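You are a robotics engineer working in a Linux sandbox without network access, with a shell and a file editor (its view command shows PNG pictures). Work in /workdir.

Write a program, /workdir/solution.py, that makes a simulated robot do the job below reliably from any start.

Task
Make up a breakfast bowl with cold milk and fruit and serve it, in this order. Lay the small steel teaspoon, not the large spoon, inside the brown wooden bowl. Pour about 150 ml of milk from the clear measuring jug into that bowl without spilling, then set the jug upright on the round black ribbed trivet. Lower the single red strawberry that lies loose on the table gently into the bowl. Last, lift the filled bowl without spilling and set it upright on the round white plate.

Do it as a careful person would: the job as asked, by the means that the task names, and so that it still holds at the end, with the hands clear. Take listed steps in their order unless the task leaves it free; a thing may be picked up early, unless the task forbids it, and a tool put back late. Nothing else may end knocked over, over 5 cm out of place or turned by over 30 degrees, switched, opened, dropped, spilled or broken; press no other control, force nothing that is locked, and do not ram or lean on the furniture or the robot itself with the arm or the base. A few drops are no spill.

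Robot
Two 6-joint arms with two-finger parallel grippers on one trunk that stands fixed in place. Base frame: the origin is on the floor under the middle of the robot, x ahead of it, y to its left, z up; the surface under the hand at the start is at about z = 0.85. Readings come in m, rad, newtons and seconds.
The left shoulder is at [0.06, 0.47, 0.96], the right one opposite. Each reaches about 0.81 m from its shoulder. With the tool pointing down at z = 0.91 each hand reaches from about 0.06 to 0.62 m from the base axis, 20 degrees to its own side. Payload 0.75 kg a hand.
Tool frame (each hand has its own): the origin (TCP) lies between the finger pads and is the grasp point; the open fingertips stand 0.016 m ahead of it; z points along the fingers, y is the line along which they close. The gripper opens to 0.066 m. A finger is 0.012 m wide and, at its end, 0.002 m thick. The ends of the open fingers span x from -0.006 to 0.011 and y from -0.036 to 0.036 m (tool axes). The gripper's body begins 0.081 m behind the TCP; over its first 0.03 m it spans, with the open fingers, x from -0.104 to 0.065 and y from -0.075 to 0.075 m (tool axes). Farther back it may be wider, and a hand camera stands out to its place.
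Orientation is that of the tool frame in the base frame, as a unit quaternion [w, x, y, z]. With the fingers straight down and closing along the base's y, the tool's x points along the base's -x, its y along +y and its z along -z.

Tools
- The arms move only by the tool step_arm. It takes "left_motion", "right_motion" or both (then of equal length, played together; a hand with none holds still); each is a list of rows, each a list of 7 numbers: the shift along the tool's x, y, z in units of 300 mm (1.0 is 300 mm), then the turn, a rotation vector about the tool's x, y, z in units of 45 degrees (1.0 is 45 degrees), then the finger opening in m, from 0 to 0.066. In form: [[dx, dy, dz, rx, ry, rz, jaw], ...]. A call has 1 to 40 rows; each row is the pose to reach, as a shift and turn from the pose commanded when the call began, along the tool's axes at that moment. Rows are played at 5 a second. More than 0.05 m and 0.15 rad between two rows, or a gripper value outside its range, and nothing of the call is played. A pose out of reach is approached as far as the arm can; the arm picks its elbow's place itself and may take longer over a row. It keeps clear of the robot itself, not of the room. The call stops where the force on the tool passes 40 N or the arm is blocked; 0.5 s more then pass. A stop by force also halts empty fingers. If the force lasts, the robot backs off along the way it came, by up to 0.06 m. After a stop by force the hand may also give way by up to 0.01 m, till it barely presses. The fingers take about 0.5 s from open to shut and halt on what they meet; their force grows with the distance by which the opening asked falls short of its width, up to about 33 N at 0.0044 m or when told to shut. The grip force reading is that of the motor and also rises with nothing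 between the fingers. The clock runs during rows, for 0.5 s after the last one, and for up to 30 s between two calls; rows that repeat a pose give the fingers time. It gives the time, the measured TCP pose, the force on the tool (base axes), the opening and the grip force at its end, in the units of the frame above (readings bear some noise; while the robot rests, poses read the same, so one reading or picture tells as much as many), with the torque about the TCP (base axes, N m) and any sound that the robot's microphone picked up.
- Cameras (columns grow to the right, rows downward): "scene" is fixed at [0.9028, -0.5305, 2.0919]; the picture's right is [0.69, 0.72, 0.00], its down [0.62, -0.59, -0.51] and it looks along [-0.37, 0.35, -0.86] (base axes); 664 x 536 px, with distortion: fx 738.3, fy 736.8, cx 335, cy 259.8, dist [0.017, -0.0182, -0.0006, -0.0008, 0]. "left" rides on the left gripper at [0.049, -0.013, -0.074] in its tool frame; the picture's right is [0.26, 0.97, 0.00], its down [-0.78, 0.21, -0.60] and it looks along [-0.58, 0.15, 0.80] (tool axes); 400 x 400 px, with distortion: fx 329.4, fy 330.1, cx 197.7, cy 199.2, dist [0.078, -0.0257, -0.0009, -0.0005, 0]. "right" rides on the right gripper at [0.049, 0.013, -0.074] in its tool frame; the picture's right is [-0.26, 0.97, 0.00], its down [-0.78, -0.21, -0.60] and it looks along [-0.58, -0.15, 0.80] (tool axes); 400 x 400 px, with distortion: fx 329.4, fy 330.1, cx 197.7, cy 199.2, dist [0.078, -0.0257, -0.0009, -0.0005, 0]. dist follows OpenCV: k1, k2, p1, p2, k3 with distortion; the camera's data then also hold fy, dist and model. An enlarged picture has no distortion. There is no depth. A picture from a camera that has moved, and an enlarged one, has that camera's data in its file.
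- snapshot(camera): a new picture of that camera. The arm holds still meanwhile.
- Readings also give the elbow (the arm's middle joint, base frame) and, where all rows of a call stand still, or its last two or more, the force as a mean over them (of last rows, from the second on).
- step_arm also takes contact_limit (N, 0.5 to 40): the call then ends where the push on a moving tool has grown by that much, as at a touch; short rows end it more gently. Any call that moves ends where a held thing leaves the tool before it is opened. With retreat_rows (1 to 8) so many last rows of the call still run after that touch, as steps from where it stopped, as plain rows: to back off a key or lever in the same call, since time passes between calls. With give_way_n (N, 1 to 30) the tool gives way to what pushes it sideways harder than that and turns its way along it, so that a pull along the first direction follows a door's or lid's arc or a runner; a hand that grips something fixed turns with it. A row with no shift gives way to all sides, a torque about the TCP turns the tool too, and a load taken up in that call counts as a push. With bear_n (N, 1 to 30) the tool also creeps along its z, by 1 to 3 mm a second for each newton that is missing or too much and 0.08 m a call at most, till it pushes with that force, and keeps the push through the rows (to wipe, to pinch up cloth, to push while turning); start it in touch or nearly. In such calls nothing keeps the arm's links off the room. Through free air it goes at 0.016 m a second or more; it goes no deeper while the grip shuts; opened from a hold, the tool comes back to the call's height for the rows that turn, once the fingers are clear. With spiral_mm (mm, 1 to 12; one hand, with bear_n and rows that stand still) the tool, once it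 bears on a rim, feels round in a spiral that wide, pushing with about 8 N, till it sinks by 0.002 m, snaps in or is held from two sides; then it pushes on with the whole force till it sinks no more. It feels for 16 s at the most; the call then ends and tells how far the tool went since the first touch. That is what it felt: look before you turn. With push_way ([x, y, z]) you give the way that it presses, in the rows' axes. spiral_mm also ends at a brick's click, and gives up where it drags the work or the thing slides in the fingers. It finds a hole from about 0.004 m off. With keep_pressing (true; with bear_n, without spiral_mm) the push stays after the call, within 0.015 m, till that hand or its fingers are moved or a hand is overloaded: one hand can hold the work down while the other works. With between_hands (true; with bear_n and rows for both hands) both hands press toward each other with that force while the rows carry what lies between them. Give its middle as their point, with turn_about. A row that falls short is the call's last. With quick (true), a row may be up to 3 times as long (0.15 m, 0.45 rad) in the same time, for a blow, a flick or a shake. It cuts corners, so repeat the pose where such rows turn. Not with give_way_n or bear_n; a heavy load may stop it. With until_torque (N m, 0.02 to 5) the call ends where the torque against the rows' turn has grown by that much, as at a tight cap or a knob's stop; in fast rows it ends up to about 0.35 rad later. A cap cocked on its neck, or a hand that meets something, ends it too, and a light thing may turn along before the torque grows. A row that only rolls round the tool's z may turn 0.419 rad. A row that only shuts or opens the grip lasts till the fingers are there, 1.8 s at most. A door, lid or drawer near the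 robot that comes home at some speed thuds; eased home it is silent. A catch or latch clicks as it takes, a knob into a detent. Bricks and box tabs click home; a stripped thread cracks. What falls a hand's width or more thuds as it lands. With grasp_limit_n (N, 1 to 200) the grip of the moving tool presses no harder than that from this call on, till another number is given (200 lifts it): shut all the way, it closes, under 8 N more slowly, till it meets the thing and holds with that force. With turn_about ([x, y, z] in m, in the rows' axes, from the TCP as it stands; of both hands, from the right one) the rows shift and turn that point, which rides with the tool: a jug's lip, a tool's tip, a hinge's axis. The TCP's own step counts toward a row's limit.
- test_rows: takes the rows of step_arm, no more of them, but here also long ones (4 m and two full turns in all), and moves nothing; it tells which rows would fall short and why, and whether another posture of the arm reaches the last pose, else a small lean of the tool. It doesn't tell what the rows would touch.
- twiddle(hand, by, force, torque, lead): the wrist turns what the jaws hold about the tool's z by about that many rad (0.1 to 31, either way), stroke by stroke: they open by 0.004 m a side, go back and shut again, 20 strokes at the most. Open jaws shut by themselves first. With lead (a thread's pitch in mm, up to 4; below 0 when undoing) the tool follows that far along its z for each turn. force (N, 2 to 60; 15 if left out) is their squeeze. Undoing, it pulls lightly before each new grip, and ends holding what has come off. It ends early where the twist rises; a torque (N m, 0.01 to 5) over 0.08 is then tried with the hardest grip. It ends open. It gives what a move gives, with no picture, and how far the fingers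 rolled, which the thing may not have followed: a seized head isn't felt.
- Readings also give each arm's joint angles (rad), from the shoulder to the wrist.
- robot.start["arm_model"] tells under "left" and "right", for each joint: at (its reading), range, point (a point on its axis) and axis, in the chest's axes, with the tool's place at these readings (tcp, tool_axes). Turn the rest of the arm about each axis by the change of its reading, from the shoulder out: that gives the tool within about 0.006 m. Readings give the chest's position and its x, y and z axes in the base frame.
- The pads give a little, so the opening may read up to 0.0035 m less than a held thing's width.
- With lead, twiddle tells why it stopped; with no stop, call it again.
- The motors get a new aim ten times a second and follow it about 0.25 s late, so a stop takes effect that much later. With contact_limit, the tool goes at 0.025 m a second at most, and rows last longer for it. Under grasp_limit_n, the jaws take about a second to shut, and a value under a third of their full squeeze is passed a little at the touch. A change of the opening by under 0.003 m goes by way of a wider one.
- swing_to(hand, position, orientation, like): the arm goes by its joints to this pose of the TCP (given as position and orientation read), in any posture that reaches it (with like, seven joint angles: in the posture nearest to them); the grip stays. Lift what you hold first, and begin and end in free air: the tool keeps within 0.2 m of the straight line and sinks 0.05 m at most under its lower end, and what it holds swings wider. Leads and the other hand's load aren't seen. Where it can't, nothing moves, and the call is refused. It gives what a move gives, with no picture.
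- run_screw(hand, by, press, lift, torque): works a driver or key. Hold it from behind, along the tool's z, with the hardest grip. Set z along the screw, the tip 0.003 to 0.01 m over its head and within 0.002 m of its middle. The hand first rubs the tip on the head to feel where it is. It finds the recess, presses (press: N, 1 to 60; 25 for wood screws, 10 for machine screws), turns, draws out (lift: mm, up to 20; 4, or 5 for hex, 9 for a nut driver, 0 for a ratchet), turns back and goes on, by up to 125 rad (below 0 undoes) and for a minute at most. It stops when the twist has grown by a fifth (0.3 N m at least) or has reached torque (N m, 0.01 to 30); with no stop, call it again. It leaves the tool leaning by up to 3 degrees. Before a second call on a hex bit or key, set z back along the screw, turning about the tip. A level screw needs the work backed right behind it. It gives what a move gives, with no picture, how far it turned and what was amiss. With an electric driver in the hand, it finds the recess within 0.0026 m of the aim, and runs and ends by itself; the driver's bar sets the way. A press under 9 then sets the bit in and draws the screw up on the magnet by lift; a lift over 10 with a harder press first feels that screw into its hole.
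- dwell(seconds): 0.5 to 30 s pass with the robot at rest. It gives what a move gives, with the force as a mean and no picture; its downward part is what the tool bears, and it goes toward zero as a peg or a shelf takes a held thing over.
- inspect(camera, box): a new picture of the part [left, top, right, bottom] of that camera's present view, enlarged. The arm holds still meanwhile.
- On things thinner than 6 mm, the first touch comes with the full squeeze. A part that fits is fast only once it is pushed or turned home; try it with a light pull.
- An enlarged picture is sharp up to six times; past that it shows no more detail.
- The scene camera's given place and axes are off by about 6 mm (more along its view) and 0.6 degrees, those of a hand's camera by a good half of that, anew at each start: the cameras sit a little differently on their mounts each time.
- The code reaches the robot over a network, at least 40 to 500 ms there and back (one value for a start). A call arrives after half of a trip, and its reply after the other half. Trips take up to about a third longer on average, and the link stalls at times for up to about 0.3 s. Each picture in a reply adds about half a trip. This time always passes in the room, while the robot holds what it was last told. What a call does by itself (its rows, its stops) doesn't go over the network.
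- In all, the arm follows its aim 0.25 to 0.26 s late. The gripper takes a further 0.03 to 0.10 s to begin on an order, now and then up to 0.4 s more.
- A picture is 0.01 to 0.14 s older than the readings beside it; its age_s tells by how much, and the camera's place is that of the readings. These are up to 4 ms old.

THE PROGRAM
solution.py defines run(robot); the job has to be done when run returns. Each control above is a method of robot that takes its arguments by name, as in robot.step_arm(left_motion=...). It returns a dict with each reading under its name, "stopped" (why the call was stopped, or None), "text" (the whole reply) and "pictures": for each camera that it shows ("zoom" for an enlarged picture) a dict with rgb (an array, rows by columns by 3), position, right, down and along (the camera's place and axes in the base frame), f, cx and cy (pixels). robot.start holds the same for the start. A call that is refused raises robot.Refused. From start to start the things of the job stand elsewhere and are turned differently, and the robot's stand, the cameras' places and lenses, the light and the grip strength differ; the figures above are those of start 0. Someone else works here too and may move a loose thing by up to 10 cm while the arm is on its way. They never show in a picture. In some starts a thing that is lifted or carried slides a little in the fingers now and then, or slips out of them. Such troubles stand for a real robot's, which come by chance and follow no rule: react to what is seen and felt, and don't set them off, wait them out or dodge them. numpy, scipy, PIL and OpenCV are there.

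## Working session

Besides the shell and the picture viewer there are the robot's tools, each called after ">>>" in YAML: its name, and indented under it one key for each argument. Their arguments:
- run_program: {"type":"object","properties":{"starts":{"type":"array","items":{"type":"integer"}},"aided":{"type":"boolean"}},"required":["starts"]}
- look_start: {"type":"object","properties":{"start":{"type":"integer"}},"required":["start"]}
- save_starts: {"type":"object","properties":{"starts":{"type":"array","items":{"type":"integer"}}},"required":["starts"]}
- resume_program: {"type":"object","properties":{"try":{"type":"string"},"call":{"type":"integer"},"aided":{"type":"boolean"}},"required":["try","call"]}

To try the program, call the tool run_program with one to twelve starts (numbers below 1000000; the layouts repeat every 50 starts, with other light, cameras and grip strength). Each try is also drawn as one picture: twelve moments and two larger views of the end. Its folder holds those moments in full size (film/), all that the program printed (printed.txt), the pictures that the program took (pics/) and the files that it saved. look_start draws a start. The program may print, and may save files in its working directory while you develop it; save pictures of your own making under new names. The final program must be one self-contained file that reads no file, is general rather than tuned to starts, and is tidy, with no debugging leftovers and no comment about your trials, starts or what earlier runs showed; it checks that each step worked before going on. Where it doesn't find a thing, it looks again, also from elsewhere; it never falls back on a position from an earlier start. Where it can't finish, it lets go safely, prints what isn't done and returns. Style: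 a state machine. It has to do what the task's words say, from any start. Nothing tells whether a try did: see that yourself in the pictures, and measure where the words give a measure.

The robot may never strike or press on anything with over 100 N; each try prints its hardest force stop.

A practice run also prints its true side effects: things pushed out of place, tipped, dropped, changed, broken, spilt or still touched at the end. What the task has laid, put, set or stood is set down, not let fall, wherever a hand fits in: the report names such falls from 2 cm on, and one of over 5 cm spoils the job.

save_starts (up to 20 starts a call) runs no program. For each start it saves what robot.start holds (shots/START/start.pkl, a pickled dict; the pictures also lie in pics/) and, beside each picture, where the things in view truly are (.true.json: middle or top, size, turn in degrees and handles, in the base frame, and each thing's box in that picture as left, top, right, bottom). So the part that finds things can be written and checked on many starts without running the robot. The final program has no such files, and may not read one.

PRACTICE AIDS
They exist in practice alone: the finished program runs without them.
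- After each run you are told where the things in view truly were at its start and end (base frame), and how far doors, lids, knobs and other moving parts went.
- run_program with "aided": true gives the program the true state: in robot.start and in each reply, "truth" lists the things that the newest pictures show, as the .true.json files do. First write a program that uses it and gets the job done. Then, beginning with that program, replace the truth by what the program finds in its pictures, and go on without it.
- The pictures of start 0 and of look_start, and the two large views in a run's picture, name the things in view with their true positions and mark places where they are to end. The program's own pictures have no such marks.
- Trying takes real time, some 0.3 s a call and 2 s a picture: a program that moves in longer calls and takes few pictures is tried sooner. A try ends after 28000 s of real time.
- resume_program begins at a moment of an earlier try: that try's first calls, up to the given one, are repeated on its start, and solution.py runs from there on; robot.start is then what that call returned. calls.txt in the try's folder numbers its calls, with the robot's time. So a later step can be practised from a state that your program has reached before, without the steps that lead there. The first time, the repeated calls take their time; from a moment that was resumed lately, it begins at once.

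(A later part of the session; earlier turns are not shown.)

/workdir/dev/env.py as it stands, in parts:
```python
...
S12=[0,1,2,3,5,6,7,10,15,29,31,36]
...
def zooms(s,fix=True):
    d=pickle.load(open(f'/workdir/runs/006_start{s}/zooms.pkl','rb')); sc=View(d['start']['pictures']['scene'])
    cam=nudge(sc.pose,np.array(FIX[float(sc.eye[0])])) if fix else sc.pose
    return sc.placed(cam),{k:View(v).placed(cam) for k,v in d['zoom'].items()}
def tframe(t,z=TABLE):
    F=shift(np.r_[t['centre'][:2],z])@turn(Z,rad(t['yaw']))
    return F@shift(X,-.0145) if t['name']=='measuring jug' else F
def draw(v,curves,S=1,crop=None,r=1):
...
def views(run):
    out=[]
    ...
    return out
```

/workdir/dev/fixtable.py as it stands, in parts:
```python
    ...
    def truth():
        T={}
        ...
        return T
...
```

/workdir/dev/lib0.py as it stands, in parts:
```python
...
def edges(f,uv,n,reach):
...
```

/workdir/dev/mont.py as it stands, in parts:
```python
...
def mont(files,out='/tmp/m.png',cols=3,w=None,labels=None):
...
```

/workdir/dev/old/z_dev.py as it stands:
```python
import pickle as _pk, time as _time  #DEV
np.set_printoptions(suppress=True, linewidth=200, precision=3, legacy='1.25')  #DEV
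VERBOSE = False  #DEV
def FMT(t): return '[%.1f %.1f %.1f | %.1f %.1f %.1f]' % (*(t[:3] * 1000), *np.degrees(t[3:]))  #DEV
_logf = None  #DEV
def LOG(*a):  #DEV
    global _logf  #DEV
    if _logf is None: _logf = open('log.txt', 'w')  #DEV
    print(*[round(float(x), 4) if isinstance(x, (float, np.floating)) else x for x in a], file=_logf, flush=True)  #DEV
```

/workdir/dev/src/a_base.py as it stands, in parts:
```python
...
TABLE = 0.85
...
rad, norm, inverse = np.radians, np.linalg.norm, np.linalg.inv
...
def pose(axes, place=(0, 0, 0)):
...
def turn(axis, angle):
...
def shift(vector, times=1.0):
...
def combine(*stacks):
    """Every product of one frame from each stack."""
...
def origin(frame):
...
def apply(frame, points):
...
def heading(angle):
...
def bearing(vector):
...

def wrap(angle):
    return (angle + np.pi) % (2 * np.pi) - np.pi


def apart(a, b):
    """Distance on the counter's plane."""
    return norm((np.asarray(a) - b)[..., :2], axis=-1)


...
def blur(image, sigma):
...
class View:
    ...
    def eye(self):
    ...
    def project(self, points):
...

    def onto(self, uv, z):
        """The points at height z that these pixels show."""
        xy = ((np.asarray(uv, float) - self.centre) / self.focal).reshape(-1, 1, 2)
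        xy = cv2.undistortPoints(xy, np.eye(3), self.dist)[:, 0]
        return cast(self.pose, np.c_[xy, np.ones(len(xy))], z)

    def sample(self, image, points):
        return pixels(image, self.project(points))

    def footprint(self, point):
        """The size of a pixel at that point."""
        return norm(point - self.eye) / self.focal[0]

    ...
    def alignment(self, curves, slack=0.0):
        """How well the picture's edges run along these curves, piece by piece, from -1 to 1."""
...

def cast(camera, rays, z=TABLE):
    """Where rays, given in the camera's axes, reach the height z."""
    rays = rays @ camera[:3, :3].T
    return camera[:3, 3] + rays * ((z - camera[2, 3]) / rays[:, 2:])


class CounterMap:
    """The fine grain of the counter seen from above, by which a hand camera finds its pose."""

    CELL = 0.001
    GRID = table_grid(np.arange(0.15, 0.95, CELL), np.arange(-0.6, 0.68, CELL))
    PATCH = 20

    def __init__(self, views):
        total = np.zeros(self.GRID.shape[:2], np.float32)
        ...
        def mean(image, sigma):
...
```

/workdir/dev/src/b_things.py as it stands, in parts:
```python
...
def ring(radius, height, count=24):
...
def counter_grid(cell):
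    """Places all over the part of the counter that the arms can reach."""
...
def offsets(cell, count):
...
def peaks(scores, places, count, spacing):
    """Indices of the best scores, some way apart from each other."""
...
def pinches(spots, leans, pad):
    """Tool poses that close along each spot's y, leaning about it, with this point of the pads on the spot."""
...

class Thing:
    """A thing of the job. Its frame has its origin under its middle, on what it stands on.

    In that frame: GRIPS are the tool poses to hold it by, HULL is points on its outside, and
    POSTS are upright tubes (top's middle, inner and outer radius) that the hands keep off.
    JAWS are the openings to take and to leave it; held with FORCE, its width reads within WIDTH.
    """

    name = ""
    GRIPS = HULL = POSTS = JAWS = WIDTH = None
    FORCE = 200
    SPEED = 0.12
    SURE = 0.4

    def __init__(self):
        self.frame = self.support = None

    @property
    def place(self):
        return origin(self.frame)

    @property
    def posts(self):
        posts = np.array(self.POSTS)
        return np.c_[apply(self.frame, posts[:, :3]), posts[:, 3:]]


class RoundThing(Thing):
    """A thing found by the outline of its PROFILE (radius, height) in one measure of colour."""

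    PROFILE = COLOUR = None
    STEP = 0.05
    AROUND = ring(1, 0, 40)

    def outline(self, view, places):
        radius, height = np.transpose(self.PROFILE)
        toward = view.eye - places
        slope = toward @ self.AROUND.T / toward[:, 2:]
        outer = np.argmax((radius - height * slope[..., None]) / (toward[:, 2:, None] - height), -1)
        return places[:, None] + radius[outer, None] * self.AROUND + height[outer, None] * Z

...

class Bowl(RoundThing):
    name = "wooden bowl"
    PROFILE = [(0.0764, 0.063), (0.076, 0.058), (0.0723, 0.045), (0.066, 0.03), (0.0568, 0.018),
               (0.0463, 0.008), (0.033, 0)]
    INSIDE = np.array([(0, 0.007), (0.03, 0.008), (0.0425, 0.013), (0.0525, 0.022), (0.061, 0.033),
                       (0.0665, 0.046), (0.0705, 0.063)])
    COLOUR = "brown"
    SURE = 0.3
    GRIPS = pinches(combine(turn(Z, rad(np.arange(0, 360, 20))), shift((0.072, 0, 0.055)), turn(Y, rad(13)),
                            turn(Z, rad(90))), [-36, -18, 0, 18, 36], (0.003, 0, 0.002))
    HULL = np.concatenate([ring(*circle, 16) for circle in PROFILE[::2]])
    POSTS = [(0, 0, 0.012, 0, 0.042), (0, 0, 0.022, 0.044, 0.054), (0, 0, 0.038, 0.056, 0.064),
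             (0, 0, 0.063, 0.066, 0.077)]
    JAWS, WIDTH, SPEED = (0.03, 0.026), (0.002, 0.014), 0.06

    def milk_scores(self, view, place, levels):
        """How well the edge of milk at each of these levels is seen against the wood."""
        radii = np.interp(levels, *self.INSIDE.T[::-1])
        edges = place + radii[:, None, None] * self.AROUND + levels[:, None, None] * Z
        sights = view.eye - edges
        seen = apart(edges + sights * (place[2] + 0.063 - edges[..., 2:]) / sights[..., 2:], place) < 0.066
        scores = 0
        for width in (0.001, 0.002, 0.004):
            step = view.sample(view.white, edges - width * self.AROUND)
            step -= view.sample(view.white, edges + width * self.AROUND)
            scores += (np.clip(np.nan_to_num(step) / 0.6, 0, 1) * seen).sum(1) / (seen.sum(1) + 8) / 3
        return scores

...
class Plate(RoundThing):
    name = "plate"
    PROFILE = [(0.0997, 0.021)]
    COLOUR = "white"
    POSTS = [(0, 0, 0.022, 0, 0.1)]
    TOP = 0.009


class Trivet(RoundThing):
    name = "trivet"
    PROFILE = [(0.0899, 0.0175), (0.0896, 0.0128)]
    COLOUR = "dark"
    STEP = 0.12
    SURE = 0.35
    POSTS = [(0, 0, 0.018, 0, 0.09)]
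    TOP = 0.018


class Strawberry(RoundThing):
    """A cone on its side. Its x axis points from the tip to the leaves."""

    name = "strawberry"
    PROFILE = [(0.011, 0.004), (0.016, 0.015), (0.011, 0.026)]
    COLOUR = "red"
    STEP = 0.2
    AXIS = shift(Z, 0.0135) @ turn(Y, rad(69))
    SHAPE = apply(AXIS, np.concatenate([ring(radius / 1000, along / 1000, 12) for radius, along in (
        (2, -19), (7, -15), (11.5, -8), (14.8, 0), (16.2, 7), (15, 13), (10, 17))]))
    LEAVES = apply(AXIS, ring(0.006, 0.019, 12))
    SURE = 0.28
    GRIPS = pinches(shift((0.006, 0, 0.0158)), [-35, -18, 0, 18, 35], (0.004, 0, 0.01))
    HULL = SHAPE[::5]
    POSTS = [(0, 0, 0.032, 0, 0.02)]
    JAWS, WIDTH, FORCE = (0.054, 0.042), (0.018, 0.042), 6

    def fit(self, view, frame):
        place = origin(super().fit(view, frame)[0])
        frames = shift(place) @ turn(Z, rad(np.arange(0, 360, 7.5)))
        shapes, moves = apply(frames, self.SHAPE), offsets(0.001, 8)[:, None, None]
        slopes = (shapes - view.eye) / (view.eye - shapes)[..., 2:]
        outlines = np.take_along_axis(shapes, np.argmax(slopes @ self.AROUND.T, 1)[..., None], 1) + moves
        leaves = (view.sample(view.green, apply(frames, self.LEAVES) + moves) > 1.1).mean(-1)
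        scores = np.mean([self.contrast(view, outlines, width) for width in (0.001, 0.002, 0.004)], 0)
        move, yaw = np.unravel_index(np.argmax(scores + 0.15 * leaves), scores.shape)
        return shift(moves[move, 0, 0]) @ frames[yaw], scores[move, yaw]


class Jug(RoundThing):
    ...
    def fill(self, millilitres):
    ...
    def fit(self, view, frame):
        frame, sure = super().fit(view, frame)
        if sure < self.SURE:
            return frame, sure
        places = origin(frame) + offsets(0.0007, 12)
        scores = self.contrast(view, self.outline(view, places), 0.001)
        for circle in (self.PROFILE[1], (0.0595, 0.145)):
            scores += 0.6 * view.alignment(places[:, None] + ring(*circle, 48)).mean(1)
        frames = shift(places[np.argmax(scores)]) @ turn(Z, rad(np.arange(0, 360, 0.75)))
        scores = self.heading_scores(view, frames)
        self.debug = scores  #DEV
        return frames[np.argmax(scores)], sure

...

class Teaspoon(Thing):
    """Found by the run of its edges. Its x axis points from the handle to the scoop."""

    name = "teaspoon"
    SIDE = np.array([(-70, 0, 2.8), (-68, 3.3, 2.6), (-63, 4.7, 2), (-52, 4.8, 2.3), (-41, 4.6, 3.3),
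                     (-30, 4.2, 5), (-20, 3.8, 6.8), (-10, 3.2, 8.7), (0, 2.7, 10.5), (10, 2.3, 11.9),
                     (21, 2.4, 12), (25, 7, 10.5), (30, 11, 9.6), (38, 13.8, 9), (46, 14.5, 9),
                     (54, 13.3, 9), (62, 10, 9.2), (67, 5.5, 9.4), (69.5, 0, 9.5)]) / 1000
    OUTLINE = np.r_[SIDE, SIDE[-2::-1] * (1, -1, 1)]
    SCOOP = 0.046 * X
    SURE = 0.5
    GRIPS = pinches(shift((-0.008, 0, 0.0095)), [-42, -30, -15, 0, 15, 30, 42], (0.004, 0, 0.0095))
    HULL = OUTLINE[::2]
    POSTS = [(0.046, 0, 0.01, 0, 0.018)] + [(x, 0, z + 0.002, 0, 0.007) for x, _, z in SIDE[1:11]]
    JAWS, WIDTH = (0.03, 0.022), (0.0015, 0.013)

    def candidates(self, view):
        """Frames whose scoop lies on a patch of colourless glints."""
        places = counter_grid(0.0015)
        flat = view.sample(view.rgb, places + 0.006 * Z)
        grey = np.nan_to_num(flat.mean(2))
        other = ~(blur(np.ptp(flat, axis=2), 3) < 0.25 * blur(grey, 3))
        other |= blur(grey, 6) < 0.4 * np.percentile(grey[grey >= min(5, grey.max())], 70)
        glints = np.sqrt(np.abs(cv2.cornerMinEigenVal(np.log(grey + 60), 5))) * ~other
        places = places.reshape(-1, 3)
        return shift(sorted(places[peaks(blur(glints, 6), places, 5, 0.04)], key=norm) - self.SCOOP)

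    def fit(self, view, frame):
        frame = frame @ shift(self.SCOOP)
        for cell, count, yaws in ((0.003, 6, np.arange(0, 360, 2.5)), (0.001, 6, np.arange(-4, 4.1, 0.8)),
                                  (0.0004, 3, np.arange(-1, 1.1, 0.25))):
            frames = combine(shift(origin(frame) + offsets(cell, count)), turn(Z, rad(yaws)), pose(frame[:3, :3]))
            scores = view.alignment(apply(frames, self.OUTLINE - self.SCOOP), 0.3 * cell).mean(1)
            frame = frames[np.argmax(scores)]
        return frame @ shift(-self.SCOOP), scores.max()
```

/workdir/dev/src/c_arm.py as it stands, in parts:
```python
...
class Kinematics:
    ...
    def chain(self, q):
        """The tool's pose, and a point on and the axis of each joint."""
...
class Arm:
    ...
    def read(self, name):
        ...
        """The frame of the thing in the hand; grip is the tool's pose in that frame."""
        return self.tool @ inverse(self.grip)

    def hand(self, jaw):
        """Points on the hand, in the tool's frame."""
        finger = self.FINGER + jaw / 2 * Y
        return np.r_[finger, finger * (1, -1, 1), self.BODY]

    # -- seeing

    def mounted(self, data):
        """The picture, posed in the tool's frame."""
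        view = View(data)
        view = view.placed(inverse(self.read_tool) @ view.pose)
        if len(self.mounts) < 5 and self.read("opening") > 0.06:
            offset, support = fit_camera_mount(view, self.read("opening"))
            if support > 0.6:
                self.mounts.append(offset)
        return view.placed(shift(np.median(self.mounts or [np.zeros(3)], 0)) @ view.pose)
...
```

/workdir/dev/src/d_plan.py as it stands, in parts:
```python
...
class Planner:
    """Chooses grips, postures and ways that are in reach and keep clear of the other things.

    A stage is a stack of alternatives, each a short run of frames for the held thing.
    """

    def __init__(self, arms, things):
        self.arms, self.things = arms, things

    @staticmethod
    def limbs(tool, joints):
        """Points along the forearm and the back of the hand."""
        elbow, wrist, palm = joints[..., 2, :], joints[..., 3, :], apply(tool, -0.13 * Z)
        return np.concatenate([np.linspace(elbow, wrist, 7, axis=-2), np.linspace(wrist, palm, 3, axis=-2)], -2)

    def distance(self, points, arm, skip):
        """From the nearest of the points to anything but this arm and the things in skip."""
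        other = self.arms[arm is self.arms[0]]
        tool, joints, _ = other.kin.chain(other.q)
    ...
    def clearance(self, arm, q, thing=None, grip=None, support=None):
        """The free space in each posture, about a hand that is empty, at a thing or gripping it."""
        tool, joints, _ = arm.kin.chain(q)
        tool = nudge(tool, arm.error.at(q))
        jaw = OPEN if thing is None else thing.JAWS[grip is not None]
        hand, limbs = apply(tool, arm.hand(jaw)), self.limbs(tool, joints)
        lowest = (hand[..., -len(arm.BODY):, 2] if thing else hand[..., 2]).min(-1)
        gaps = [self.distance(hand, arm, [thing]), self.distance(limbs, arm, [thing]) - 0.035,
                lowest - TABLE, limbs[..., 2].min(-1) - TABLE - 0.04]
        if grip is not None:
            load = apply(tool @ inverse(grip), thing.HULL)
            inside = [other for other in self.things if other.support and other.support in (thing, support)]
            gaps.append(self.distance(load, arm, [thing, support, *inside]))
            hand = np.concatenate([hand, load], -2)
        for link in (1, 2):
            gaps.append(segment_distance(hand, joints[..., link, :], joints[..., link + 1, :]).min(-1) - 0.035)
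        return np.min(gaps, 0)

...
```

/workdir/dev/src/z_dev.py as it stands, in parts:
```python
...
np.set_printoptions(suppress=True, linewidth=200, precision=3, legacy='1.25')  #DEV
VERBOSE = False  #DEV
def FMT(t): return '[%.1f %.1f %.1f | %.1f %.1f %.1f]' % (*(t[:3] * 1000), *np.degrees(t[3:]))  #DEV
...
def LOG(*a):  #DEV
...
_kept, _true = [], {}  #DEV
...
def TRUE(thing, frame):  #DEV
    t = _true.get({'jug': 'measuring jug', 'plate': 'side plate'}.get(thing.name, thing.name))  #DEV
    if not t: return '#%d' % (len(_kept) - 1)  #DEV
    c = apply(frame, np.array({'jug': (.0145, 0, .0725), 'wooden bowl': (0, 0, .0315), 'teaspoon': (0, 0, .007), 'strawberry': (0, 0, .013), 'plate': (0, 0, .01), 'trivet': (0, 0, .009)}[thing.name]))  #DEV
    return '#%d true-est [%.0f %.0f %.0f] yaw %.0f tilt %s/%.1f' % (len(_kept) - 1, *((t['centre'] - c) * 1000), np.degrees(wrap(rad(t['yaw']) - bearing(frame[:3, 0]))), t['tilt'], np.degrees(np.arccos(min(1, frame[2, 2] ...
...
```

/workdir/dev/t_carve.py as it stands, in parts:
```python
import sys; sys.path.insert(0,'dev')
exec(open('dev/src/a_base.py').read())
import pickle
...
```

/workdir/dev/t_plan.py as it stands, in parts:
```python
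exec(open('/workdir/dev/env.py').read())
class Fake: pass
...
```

View /tmp/m.png

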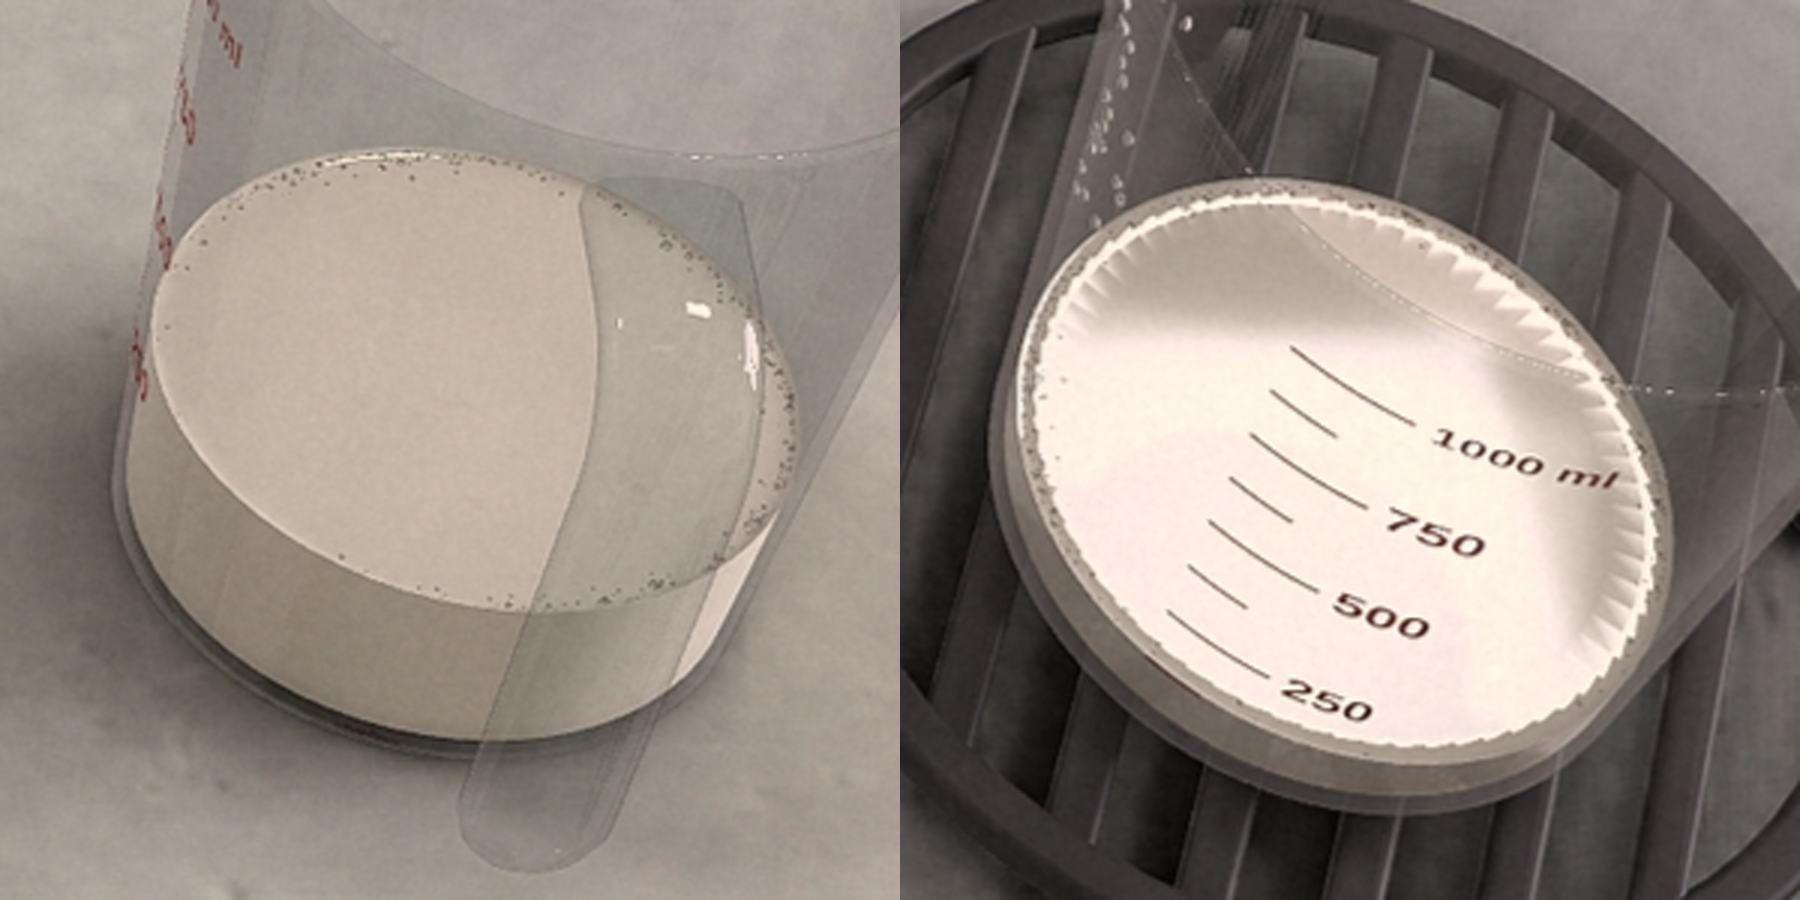

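```bash
cd /workdir && mkdir -p dev/old/v11 && cp dev/src/* dev/old/v11/ && python3 - <<'E'
import re
p='dev/src/b_things.py'; s=open(p).read()
a=s.index('class Thing:'); b=s.index('class Bowl(RoundThing)')
s=s[:a]+'''class Thing:
    """A thing of the job, resting on the counter or on one of its bases. Its origin is where it rests.

    In its frame: GRIPS are the tool poses to hold it by, HULL is points on its outside, POSTS are
    upright tubes (top's middle, inner and outer radius) that the hands keep off, and TOP is the
    surface (radius, height) on which other things rest. JAWS are the openings to take and to
    leave it; held with FORCE, its width reads within WIDTH. SURE is the least score of a sighting.
    """

    name = ""
    GRIPS = HULL = POSTS = TOP = JAWS = WIDTH = None
    FORCE = 200
    SPEED = 0.12
    SURE = 0.35
    SEARCH = [(0.003, 10, [0]), (0.001, 4, [0]), (0.0003, 4, [0])]

    def __init__(self, *bases):
        self.bases = bases
        self.frame = None

    @property
    def place(self):
        return origin(self.frame)

    @property
    def posts(self):
        posts = np.array(self.POSTS)
        return np.c_[apply(self.frame, posts[:, :3]), posts[:, 3:]]

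    def lies_on(self, base, within=0.065):
        known = base in self.bases and self.frame is not None and base.frame is not None
        return known and apart(self.place, base.place) < within

    def ground(self, points):
        """The height of the counter or the base under each point."""
        heights = np.full(points.shape[:-1], TABLE)
        for base in self.bases:
            if base.frame is not None:
                top = np.interp(apart(points, base.place), *np.transpose(base.TOP), right=-1)
                heights = np.maximum(heights, base.place[2] + top)
        return heights

    def resting(self, frames):
        """These level frames, let down onto what is under them."""
        return shift(Z, np.minimum(self.ground(origin(frames)), TABLE + 0.02) - frames[..., 2, 3]) @ frames

    def fit(self, view, frame):
        """The frame that fits the picture best near the given one, and how sure that is."""
        for cell, count, yaws in self.SEARCH:
            frames = combine(shift(origin(frame) + offsets(cell, count)), turn(Z, bearing(frame[:3, 0]) + rad(yaws)))
            frames = self.resting(frames)
            scores = self.score(view, frames, cell)
            frame = frames[np.argmax(scores)]
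        return frame, scores.max()

    def present(self, view, obstacles):
        """Whether the picture shows the thing at its frame; None if it shows too little of that place."""
        share = view.shows(self.outline(view, self.frame[None])[0], obstacles)
        score = self.score(view, shift(offsets(0.001, 3)) @ self.frame, 0.001).max()
        LOG('   present', self.name, view.rgb.shape[0], 'share', share, 'score', score, 'ratio', score / max(share, .01))  #DEV
        return bool(score > 0.7 * self.SURE * share) if share > 0.45 else None


class RoundThing(Thing):
    """A thing found by the outline of its PROFILE (radius, height) in one measure of colour."""

    PROFILE = COLOUR = None
    STEP = 0.05
    AROUND = ring(1, 0, 40)

    def outline(self, view, frames):
        radius, height = np.transpose(self.PROFILE)
        toward = view.eye - origin(frames)
        slope = toward @ self.AROUND.T / toward[:, 2:]
        outer = np.argmax((radius - height * slope[..., None]) / (toward[:, 2:, None] - height), -1)
        return origin(frames)[:, None] + radius[outer, None] * self.AROUND + height[outer, None] * Z

    def contrast(self, view, outlines, width):
        image = getattr(view, self.COLOUR)
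        step = view.sample(image, outlines - width * self.AROUND) - view.sample(image, outlines + width * self.AROUND)
        return np.nan_to_num(np.maximum(step / (np.abs(step) + self.STEP), -0.1)).mean(-1)

    def score(self, view, frames, cell):
        width = max(1.3 * cell, 1.5 * view.footprint(origin(frames[0])), 0.001)
        return self.contrast(view, self.outline(view, frames), width)

    def candidates(self, view):
        frames = self.resting(shift(counter_grid(0.006).reshape(-1, 3)))
        return frames[peaks(self.score(view, frames, 0.004), origin(frames), 3, 0.04)]


'''+s[b:]
s=s.replace('''    INSIDE = np.array([(0, 0.007), (0.03, 0.008), (0.0425, 0.013), (0.0525, 0.022), (0.061, 0.033),
                       (0.0665, 0.046), (0.0705, 0.063)])
''','''    TOP = np.array([(0, 0.007), (0.03, 0.008), (0.0425, 0.013), (0.0525, 0.022), (0.061, 0.033),
                    (0.0665, 0.046), (0.0705, 0.063), (0.0764, 0.0631)])
''').replace('self.INSIDE','self.TOP')
s=s.replace("    TOP = 0.009\n","    TOP = [(0.05, 0.007), (0.1, 0.021)]\n").replace("    TOP = 0.018\n","    TOP = [(0, 0.018), (0.09, 0.018)]\n").replace("    STEP = 0.12\n    SURE = 0.35\n","    STEP = 0.12\n")
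s=s.replace('''    COLOUR = "white"
    POSTS = [(0, 0, 0.022''','''    COLOUR = "white"
    SURE = 0.3
    POSTS = [(0, 0, 0.022''')
s=s.replace('''    def __init__(self):
        super().__init__()
        self.fill(250)''','''    def __init__(self, *bases):
        super().__init__(*bases)
        self.fill(self.FULL)''').replace('''    COLOUR = "white"
    LIP''','''    COLOUR = "white"
    SURE = 0.4
    FULL = 250
    LIP''')
s=s.replace("scores = self.contrast(view, self.outline(view, places), 0.001)","scores = self.contrast(view, self.outline(view, shift(places)), 0.001)")
a=s.index('class Teaspoon(Thing)')
s=s[:a]+'''class Teaspoon(Thing):
    """Found by the run of its edges. Its origin is under the scoop, its handle along -x."""

    name = "teaspoon"
    SIDE = np.array([(-116, 0, 2.8), (-114, 3.3, 2.6), (-109, 4.7, 2), (-98, 4.8, 2.3), (-87, 4.6, 3.3),
                     (-76, 4.2, 5), (-66, 3.8, 6.8), (-56, 3.2, 8.7), (-46, 2.7, 10.5), (-36, 2.3, 11.9),
                     (-25, 2.4, 12), (-21, 7, 10.5), (-16, 11, 9.6), (-8, 13.8, 9), (0, 14.5, 9),
                     (8, 13.3, 9), (16, 10, 9.2), (21, 5.5, 9.4), (23.5, 0, 9.5)]) / 1000
    OUTLINE = np.r_[SIDE, SIDE[-2::-1] * (1, -1, 1)]
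    SURE = 0.5
    SEARCH = [(0.003, 6, np.arange(0, 360, 2.5)), (0.001, 6, np.arange(-4, 4.1, 0.8)),
              (0.0004, 3, np.arange(-1, 1.1, 0.25))]
    GRIPS = pinches(shift((-0.054, 0, 0.0095)), [-42, -30, -15, 0, 15, 30, 42], (0.004, 0, 0.0095))
    HULL = OUTLINE[::2]
    POSTS = [(0, 0, 0.01, 0, 0.018)] + [(x, 0, z + 0.002, 0, 0.007) for x, _, z in SIDE[1:11]]
    JAWS, WIDTH = (0.03, 0.022), (0.0015, 0.013)

    def resting(self, frames):
        """As for any thing, with the handle leaning on whatever is under it."""
        frames, along = super().resting(frames), np.arange(0.05, 0.115, 0.002)
        slopes = (self.ground(apply(frames, np.outer(along, -X))) - frames[..., 2, 3:]) / along
        return frames @ turn(Y, np.arctan(slopes.max(-1)))

    def outline(self, view, frames):
        return apply(frames, self.OUTLINE)

    def score(self, view, frames, cell):
        return view.alignment(self.outline(view, frames), 0.3 * cell).mean(1)

    def candidates(self, view):
        """Frames whose scoop lies on a patch of colourless glints."""
        places = counter_grid(0.0015)
        flat = view.sample(view.rgb, places + 0.006 * Z)
        grey = np.nan_to_num(flat.mean(2))
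        other = ~(blur(np.ptp(flat, axis=2), 3) < 0.25 * blur(grey, 3))
        other |= blur(grey, 6) < 0.4 * np.percentile(grey[grey >= min(5, grey.max())], 70)
        glints = np.sqrt(np.abs(cv2.cornerMinEigenVal(np.log(grey + 60), 5))) * ~other
        places = places.reshape(-1, 3)
        return shift(sorted(places[peaks(blur(glints, 6), places, 5, 0.04)], key=norm))
'''
open(p,'w').write(s)
p='dev/src/a_base.py'; s=open(p).read()
a=s.index('    def onto(self'); b=s.index('    def sample(self')
s=s[:a]+s[b:]
s=s.replace('''    def footprint(self, point):''','''    def shows(self, points, obstacles):
        """The share of the points that lie in the picture and behind none of these clouds of points."""
        free = np.ones(self.rgb.shape[:2], np.float32)
        for cloud in obstacles:
            if ((cloud - self.eye) @ self.pose[:3, 2]).min() > 0.005:
                cv2.fillConvexPoly(free, cv2.convexHull(self.project(cloud).astype(np.int32)), 0)
        return np.nan_to_num(self.sample(free, points)).mean()

    def footprint(self, point):''')
a=s.index('def cast(camera'); b=s.index('class CounterMap')
s=s[:a]+s[b:]
a=s.index('def wrap('); b=s.index('def apart(')
s=s[:a]+s[b:]
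open(p,'w').write(s)
p='dev/src/z_dev.py'; s=open(p).read()
s=s.replace("'teaspoon': (0, 0, .007)","'teaspoon': (-.046, 0, .007)").replace("VERBOSE = False","VERBOSE = True")+"def wrap(angle): return (angle + np.pi) % (2 * np.pi) - np.pi  #DEV\n_t0 = _time.time()  #DEV\n"
open(p,'w').write(s)
p='dev/env.py'; s=open(p).read()
s=s.replace("return F@shift(X,-.0145) if t['name']=='measuring jug' else F","return F@shift(X,{'measuring jug':-.0145,'teaspoon':.046}.get(t['name'],0))")
open(p,'w').write(s)
E
grep -n "cast(\|onto(" dev/src/*.py
cat > /tmp/a.py <<'E'
exec(open('/workdir/dev/env.py').read())
ims=[]
for run,idx,bp in (('011_start5',[40,41,50,98,111,125],(.517,.021,.85)),('011_start2',[28,29,46],(.442,-.029,.85))):
  V=views(run)
  for i in idx:
    v=V[i]; pl=Plate(); pl.frame=shift((.486,-.228,.85)); b=Bowl(pl); b.frame,q=b.fit(v,shift(bp if i<125 else (.49,-.22,.85))); sp=Teaspoon(b); sb=Strawberry(b)
    t0=time.time(); f,q=sp.fit(v,b.frame); t1=time.time()-t0; g,r=sb.fit(v,b.frame); _true.update(v.truth)
    print(run,i,round(q,2),origin(f)-b.place,TRUE(sp,f),'%.1fs'%t1,'| berry',round(r,2),origin(g)-b.place,TRUE(sb,g), TRUE(b,b.frame))
    ims.append(draw(v,[(sp.outline(v,f),(0,255,0)),(b.outline(v,b.frame[None]),(0,0,255))],S=2,crop=10,r=2))
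mont(ims,cols=5,w=360)
E
python3 /tmp/a.py
```

```text
011_start5 40 0.53 [-0.016  0.01   0.008] #-1 true-est [-14 -17 5] yaw -2 tilt 31/31.6 0.3s | berry 0.08 [-0.03   0.015  0.008] #-1 true-est [-194 -293 -8] yaw -45 tilt 21/0.0 #-1 true-est [-22 -15 1] yaw 2 tilt 0/0.0
011_start5 41 0.53 [-0.015  0.011  0.008] #-1 true-est [-15 -17 5] yaw -0 tilt 31/31.6 0.2s | berry 0.1 [-0.028  0.016  0.008] #-1 true-est [-196 -294 -8] yaw -45 tilt 21/0.0 #-1 true-est [-22 -15 1] yaw 2 tilt 0/0.0
011_start5 50 0.54 [-0.016  0.01   0.008] #-1 true-est [-14 -17 5] yaw -2 tilt 31/31.6 0.2s | berry 0.1 [-0.029  0.016  0.008] #-1 true-est [-195 -294 -8] yaw -45 tilt 21/0.0 #-1 true-est [-22 -15 1] yaw 2 tilt 0/0.0
011_start5 98 0.54 [-0.009  0.001  0.007] #-1 true-est [-21 -10 3] yaw -3 tilt 31/35.5 0.2s | berry 0.0 [0.    0.011 0.008] #-1 true-est [-224 -289 -8] yaw 97 tilt 21/0.0 #-1 true-est [-22 -15 1] yaw 2 tilt 0/0.0
011_start5 111 0.46 [-0.01   0.004  0.007] #-1 true-est [-19 -11 4] yaw -2 tilt 31/34.2 0.2s | berry 0.28 [-0.018 -0.02   0.008] #-1 true-est [-23 -19 1] yaw 6 tilt 0/0.0 #-1 true-est [-22 -15 1] yaw 2 tilt 0/0.0
011_start5 125 0.5 [-0.013  0.008  0.008] #-1 true-est [-15 -17 4] yaw -2 tilt 30/32.8 0.2s | berry 0.29 [-0.022 -0.021  0.008] #-1 true-est [-20 -21 1] yaw 4 tilt 0/0.0 #-1 true-est [-22 -20 -0] yaw -8 tilt 0/0.0
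011_start2 28 0.65 [-0.01  -0.002  0.007] #-1 true-est [7 -7 3] yaw -8 tilt 30/36.2 0.2s | berry 0.0 [-0.015 -0.01   0.008] #-1 true-est [-156 -261 -8] yaw -84 tilt 21/0.0 #-1 true-est [4 -15 1] yaw -82 tilt 0/0.0
011_start2 29 0.65 [-0.01   0.     0.007] #-1 true-est [7 -8 3] yaw -6 tilt 30/35.9 0.2s | berry 0.0 [-0.02   0.017  0.01 ] #-1 true-est [-151 -288 -10] yaw 163 tilt 21/0.0 #-1 true-est [4 -15 1] yaw -82 tilt 0/0.0
011_start2 46 0.66 [-0.01   0.     0.007] #-1 true-est [7 -8 3] yaw -7 tilt 30/36.1 0.2s | berry 0.0 [ 0.005 -0.008  0.008] #-1 true-est [-176 -263 -8] yaw -47 tilt 21/0.0 #-1 true-est [4 -15 1] yaw -82 tilt 0/0.0
```

View /tmp/m.png

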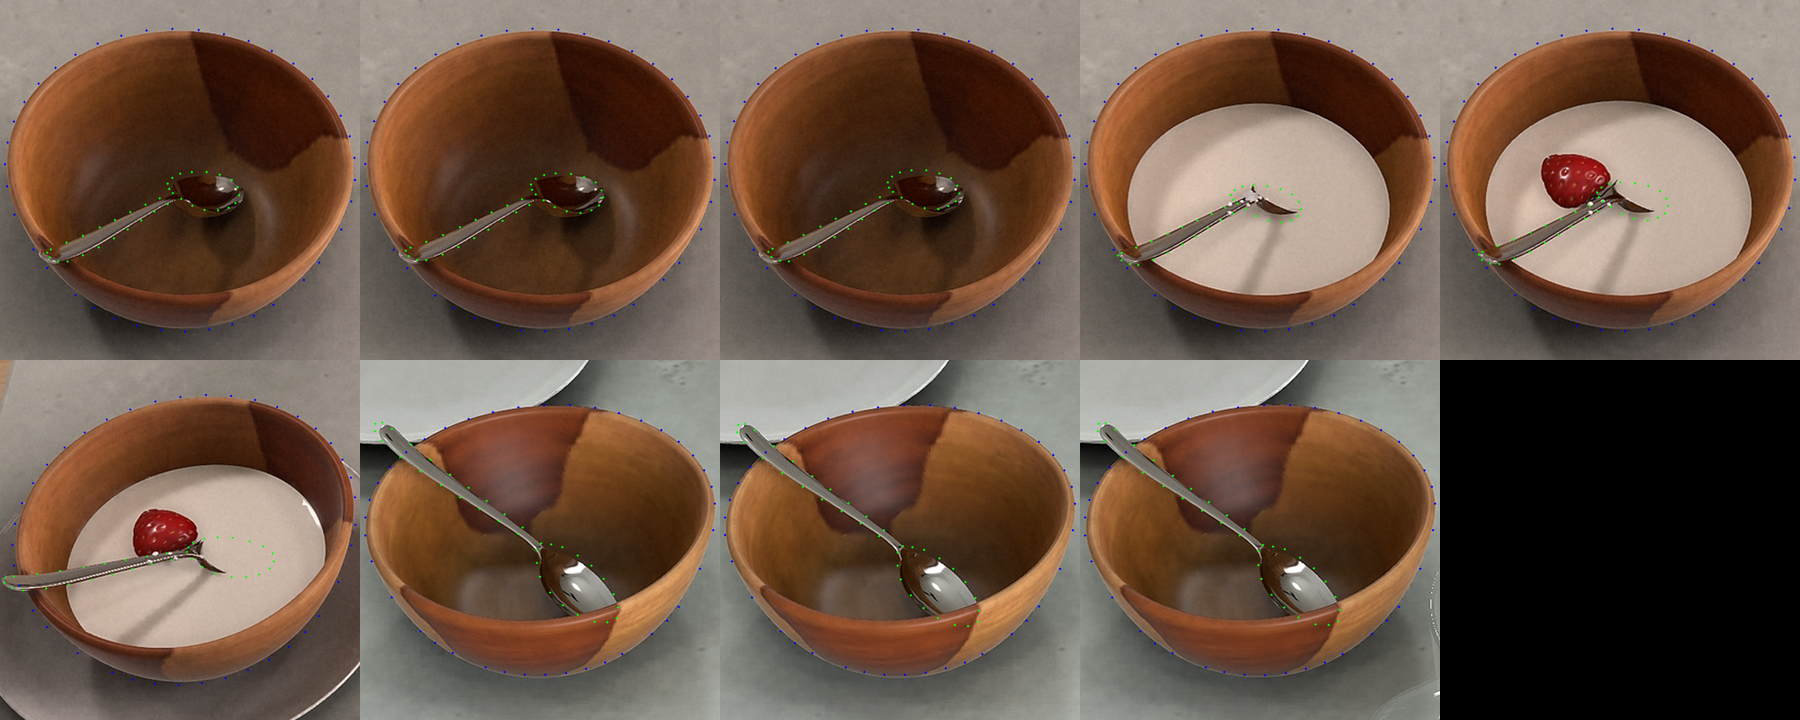

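```bash
cd /workdir && python3 - <<'E'
p='dev/src/b_things.py'; s=open(p).read()
s=s.replace('''        slopes = (self.ground(apply(frames, np.outer(along, -X))) - frames[..., 2, 3:]) / along
        return frames @ turn(Y, np.arctan(slopes.max(-1)))''','''        slope = ((self.ground(apply(frames, np.outer(along, -X))) - frames[..., 2, 3:]) / (along + 0.011)).max(-1)
        return frames @ shift(Z, 0.011 * slope) @ turn(Y, np.arctan(slope))''')
open(p,'w').write(s)
E
python3 /tmp/a.py | cut -c1-110; cat > /tmp/b.py <<'E'
exec(open('/workdir/dev/env.py').read())
for s in S12:
    sc,Zs=zooms(s); v=Zs['wooden bowl']; b=Bowl(); b.frame,q=b.fit(v,tframe(truth(s)['wooden bowl'])); sp=Teaspoon(b); sb=Strawberry(b)
    print(s,[round(sp.fit(v,shift(.03*heading(a)*(a>0))@b.frame)[1],2) for a in np.arange(5)*1.57],round(sb.fit(v,b.frame)[1],2))
E
python3 /tmp/b.py; (python3 dev/t_find.py fit > /tmp/f1 & python3 dev/t_find.py cand > /tmp/f2; wait; cat /tmp/f1 /tmp/f2)
```

```text
011_start5 40 0.53 [-0.009  0.012  0.014] #-1 true-est [-20 -16 0] yaw 3 tilt 31/29.8 0.3s | berry 0.08 [-0.03
011_start5 41 0.52 [-0.01   0.011  0.014] #-1 true-est [-19 -16 0] yaw 2 tilt 31/29.8 0.2s | berry 0.1 [-0.028
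011_start5 50 0.52 [-0.01   0.011  0.014] #-1 true-est [-19 -16 0] yaw 1 tilt 31/29.8 0.2s | berry 0.1 [-0.029
011_start5 98 0.39 [-0.006  0.004  0.014] #-1 true-est [-24 -11 -1] yaw -1 tilt 31/32.1 0.3s | berry 0.0 [0.  
011_start5 111 0.37 [-0.011  0.014  0.014] #-1 true-est [-18 -17 1] yaw 3 tilt 31/28.8 0.3s | berry 0.28 [-0.0
011_start5 125 0.47 [-0.012  0.014  0.014] #-1 true-est [-16 -20 0] yaw 1 tilt 30/28.8 0.3s | berry 0.29 [-0.0
011_start2 28 0.6 [-0.008  0.008  0.014] #-1 true-est [6 -13 -1] yaw -2 tilt 30/30.9 0.2s | berry 0.0 [-0.015 
011_start2 29 0.59 [-0.007  0.008  0.014] #-1 true-est [5 -12 -1] yaw -1 tilt 30/30.9 0.2s | berry 0.0 [-0.02 
011_start2 46 0.6 [-0.008  0.008  0.014] #-1 true-est [6 -12 -1] yaw -2 tilt 30/30.9 0.2s | berry 0.0 [ 0.005 
0 [0.23, 0.25, 0.26, 0.26, 0.22] 0.0
1 [0.22, 0.34, 0.26, 0.28, 0.22] 0.0
2 [0.43, 0.44, 0.44, 0.44, 0.44] 0.0
3 [0.31, 0.28, 0.28, 0.32, 0.33] 0.0
5 [0.25, 0.3, 0.25, 0.28, 0.18] 0.0
6 [0.29, 0.26, 0.29, 0.33, 0.3] 0.0
7 [0.45, 0.41, 0.41, 0.43, 0.43] 0.0
10 [0.24, 0.28, 0.22, 0.26, 0.29] 0.0
15 [0.22, 0.22, 0.22, 0.25, 0.21] 0.0
29 [0.22, 0.26, 0.27, 0.22, 0.32] 0.0
31 [0.34, 0.38, 0.33, 0.34, 0.34] 0.0
36 [0.21, 0.29, 0.31, 0.25, 0.19] 0.0
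teaspoon 0.19s 0: 1.0 1.8 1 q0.72/0.42 | 1: 3.6 0.6 -0 q0.64/0.29 | 2: -0.3 2.2 1 q0.62/0.37 | 3: 3.7 3.1 1 q0.63/0.43 | 5: 0.1 2.9 2 q0.60/0.42 | 6: 0.7 3.0 0 q0.59/0.42 | 7: -2.2 1.3 1 q0.65/0.36 | 10: 5.7 -0.6 -0 q0.67/0.33 | 15: 2.6 3.9 2 q0.67/0.47 | 29: -0.6 -0.4 0 q0.68/0.47 | 31: -0.5 -5.4 -2 q0.65/0.39 | 36: 3.1 0.8 -0 q0.57/0.28
wooden bowl 0.01s 0: -0.3 0.6 3 q0.80/0.11 | 1: 0.0 0.3 3 q0.81/0.09 | 2: -0.7 0.4 3 q0.78/0.08 | 3: 0.3 -0.0 3 q0.80/0.10 | 5: 0.4 -0.0 3 q0.78/0.09 | 6: 0.0 0.7 3 q0.77/0.09 | 7: 0.2 0.4 3 q0.79/0.12 | 10: 0.3 -0.0 3 q0.77/0.11 | 15: 0.3 -0.0 3 q0.79/0.09 | 29: -0.4 -0.7 3 q0.77/0.18 | 31: 0.0 0.0 3 q0.79/0.10 | 36: 0.1 -0.3 3 q0.83/0.09
measuring jug 0.03s 0: 0.5 0.5 1 q0.74/0.39 | 1: 0.3 -0.4 2 q0.79/0.19 | 2: -1.2 -0.3 -0 q0.78/0.24 | 3: -1.5 -0.2 -0 q0.80/0.16 | 5: 0.4 -0.7 -0 q0.66/0.33 | 6: 0.0 0.0 -2 q0.76/0.32 | 7: -1.4 0.4 1 q0.77/0.22 | 10: 0.3 -4.7 -1 q0.69/0.30 | 15: -0.3 -0.4 -1 q0.76/0.26 | 29: -6.6 -0.3 -0 q0.70/0.31 | 31: -1.5 -1.5 0 q0.83/0.26 | 36: 1.0 -0.1 -0 q0.76/0.30
trivet 0.01s 0: -0.0 0.3 3 q0.64/0.29 | 1: -0.3 0.4 3 q0.77/0.21 | 2: 0.7 0.9 3 q0.72/0.22 | 3: -0.6 0.0 3 q0.75/0.19 | 5: 0.2 0.4 3 q0.65/0.23 | 6: 0.0 0.0 3 q0.73/0.20 | 7: 0.6 -1.2 3 q0.72/0.21 | 10: -3.1 -2.7 3 q0.45/0.24 | 15: -0.4 -0.0 3 q0.70/0.25 | 29: 3.9 1.9 3 q0.49/0.23 | 31: 0.0 0.0 3 q0.76/0.24 | 36: -0.5 0.2 3 q0.72/0.33
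strawberry 0.25s 0: 0.4 -1.3 3 q0.35/0.25 | 1: 0.3 -1.1 -0 q0.48/0.18 | 2: 1.0 1.0 -13 q0.41/0.19 | 3: 0.6 1.0 -10 q0.40/0.19 | 5: 2.6 0.5 0 q0.50/0.25 | 6: 1.3 -2.5 -2 q0.45/0.33 | 7: 1.6 -1.2 -6 q0.34/0.25 | 10: 3.1 0.3 -8 q0.33/0.19 | 15: 2.6 -0.9 5 q0.49/0.26 | 29: -0.3 -1.9 5 q0.51/0.16 | 31: -0.0 0.7 -4 q0.37/0.19 | 36: 0.4 -1.2 3 q0.47/0.21
side plate 0.01s 0: -0.2 -0.4 3 q0.90/0.14 | 1: 1.1 -0.3 3 q0.89/0.14 | 2: -1.2 0.8 3 q0.84/0.14 | 3: 0.3 -1.3 3 q0.89/0.17 | 5: 0.6 0.3 3 q0.88/0.16 | 6: 1.0 -1.0 3 q0.87/0.19 | 7: -0.5 -1.0 3 q0.88/0.13 | 10: -0.2 1.1 3 q0.87/0.10 | 15: -0.3 -0.4 3 q0.90/0.13 | 29: 0.5 -0.5 3 q0.88/0.09 | 31: -0.1 1.3 3 q0.88/0.17 | 36: -0.7 -0.4 3 q0.89/0.12
teaspoon 0.19s [(2, [1]), (8, [1]), (9, [2]), (12, [1, 2]), (19, [1, 2]), (28, [1]), (30, [1]), (31, [1]), (33, [1]), (42, [1]), (46, [1])]
wooden bowl 0.30s []
measuring jug 0.23s []
trivet 0.23s []
strawberry 0.23s []
side plate 0.25s []
```

```bash
cd /workdir && python3 - <<'E'
p='dev/src/b_things.py'; s=open(p).read()
s=s.replace('''        return view.alignment(self.outline(view, frames), 0.3 * cell).mean(1)
''','''        wooden = view.sample(view.brown, apply(frames, self.SIDE[4:10] * (1, 0, 1))) > 0.27
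        return view.alignment(self.outline(view, frames), 0.3 * cell).mean(1) - 0.25 * wooden.mean(1) ** 2
''').replace("    SURE = 0.28\n","    SURE = 0.19\n")
open(p,'w').write(s)

p='dev/src/c_arm.py'; s=open(p).read()
s=s.replace('''    # -- seeing

    def mounted''','''    def clouds(self):
        """Points about each part of the arm, and about its load."""
        hand, count = apply(self.tool, self.hand(self.read("opening"))), len(self.FINGER)
        clouds = np.split(hand, [count, 2 * count])
        joints = np.r_[self.kin.chain(self.q)[1][1:4], [apply(self.tool, -0.13 * Z)]]
        for link in zip(joints, joints[1:]):
            clouds.append(np.concatenate([end + side * np.eye(3) for end in link for side in (0.045, -0.045)]))
        return clouds + ([apply(self.carried, self.load.HULL)] if self.load else [])

    # -- seeing

    def mounted''')
open(p,'w').write(s)

p='dev/src/d_plan.py'; s=open(p).read()
s=s.replace('''        gaps = [self.distance(hand, arm, [thing]), self.distance(limbs, arm, [thing]) - 0.035,
                lowest - TABLE, limbs[..., 2].min(-1) - TABLE - 0.04]
        if grip is not None:
            load = apply(tool @ inverse(grip), thing.HULL)
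            inside = [other for other in self.things if other.support and other.support in (thing, support)]
            gaps.append(self.distance(load, arm, [thing, support, *inside]))
''','''        moving = [thing] if grip is None else [thing, *self.contents(thing)]
        gaps = [self.distance(hand, arm, moving), self.distance(limbs, arm, moving) - 0.035,
                lowest - TABLE, limbs[..., 2].min(-1) - TABLE - 0.04]
        if grip is not None:
            load = apply(tool @ inverse(grip), thing.HULL)
            under = [base for base in thing.bases if thing.lies_on(base)] if support is thing else []
            gaps.append(self.distance(load, arm, [*moving, support, *self.contents(support)]))
''').replace('''            under = [base for base in thing.bases if thing.lies_on(base)] if support is thing else []
''','')
s=s.replace('''    @staticmethod
    def limbs''','''    def contents(self, base):
        return [thing for thing in self.things if thing.lies_on(base)]

    @staticmethod
    def limbs''')
open(p,'w').write(s)
E
python3 /tmp/a.py | cut -c1-110; python3 /tmp/b.py;  python3 dev/t_find.py fit spoon
```

```text
011_start5 40 0.53 [-0.009  0.012  0.014] #-1 true-est [-20 -16 0] yaw 3 tilt 31/29.8 0.3s | berry 0.08 [-0.03
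011_start5 41 0.52 [-0.01   0.011  0.014] #-1 true-est [-19 -16 0] yaw 2 tilt 31/29.8 0.3s | berry 0.1 [-0.028
011_start5 50 0.52 [-0.01   0.011  0.014] #-1 true-est [-19 -16 0] yaw 1 tilt 31/29.8 0.3s | berry 0.1 [-0.029
011_start5 98 0.39 [-0.006  0.004  0.014] #-1 true-est [-24 -11 -1] yaw -1 tilt 31/32.1 0.2s | berry 0.0 [0.  
011_start5 111 0.37 [-0.011  0.014  0.014] #-1 true-est [-18 -17 1] yaw 3 tilt 31/28.8 0.2s | berry 0.28 [-0.0
011_start5 125 0.47 [-0.012  0.014  0.014] #-1 true-est [-16 -20 0] yaw 1 tilt 30/28.8 0.2s | berry 0.29 [-0.0
011_start2 28 0.6 [-0.008  0.008  0.014] #-1 true-est [6 -13 -1] yaw -2 tilt 30/30.9 0.2s | berry 0.0 [-0.015 
011_start2 29 0.59 [-0.007  0.008  0.014] #-1 true-est [5 -12 -1] yaw -1 tilt 30/30.9 0.2s | berry 0.0 [-0.02 
011_start2 46 0.6 [-0.008  0.008  0.014] #-1 true-est [6 -12 -1] yaw -2 tilt 30/30.9 0.2s | berry 0.0 [ 0.005 
0 [0.06, 0.1, 0.26, 0.19, 0.22] 0.0
1 [0.04, 0.38, 0.1, 0.19, 0.17] 0.0
2 [0.44, 0.37, 0.37, 0.39, 0.39] 0.0
3 [0.25, 0.24, 0.13, 0.26, 0.33] 0.0
5 [0.02, 0.14, 0.12, 0.15, 0.17] 0.0
6 [0.16, 0.21, 0.29, 0.24, 0.24] 0.0
7 [0.45, 0.39, 0.39, 0.41, 0.39] 0.0
10 [0.03, 0.2, 0.27, 0.16, 0.22] 0.0
15 [0.05, 0.16, 0.17, 0.18, 0.21] 0.0
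29 [0.09, 0.14, 0.27, 0.14, 0.19] 0.0
31 [0.33, 0.27, 0.17, 0.33, 0.33] 0.0
36 [0.11, 0.29, 0.25, 0.15, 0.19] 0.0
teaspoon 0.16s 0: 1.0 1.8 1 q0.72/0.42 | 1: 3.6 0.6 -0 q0.64/0.29 | 2: -0.3 2.2 1 q0.62/0.37 | 3: 3.7 3.1 1 q0.63/0.43 | 5: 0.1 2.9 2 q0.60/0.42 | 6: 0.7 3.0 0 q0.59/0.41 | 7: -2.2 1.3 1 q0.65/0.36 | 10: 5.7 -0.6 -0 q0.67/0.32 | 15: 2.6 3.9 2 q0.67/0.47 | 29: -0.6 -0.4 0 q0.68/0.39 | 31: -0.5 -5.4 -2 q0.65/0.38 | 36: 3.1 0.8 -0 q0.57/0.28
```

```bash
cd /workdir && cat > /tmp/b2.py <<'E'
exec(open('/workdir/dev/env.py').read())
ims=[]
for s in (2,7,31,1):
    sc,Zs=zooms(s); v=Zs['wooden bowl']; b=Bowl(); b.frame,q=b.fit(v,tframe(truth(s)['wooden bowl'])); sp=Teaspoon(b)
    f,q=max([sp.fit(v,shift(.03*heading(a)*(a>0))@b.frame) for a in np.arange(5)*1.57],key=lambda x:x[1])
    ims.append(draw(v,[(sp.outline(v,f),(0,255,0)),(b.outline(v,b.frame[None]),(0,0,255))],S=2,crop=10,r=2))
for s in (10,31,15,3):
    sc,Zs=zooms(s); v=Zs['teaspoon']; sp=Teaspoon(); F=tframe(truth(s)['teaspoon']); f,q=sp.fit(v,F)
    ims.append(draw(v,[(sp.outline(v,f),(0,255,0)),(sp.outline(v,F),(255,0,0))],S=2,crop=10,r=2))
mont(ims,cols=4,w=400)
E
python3 /tmp/b2.py
```

```text
(no output)
```

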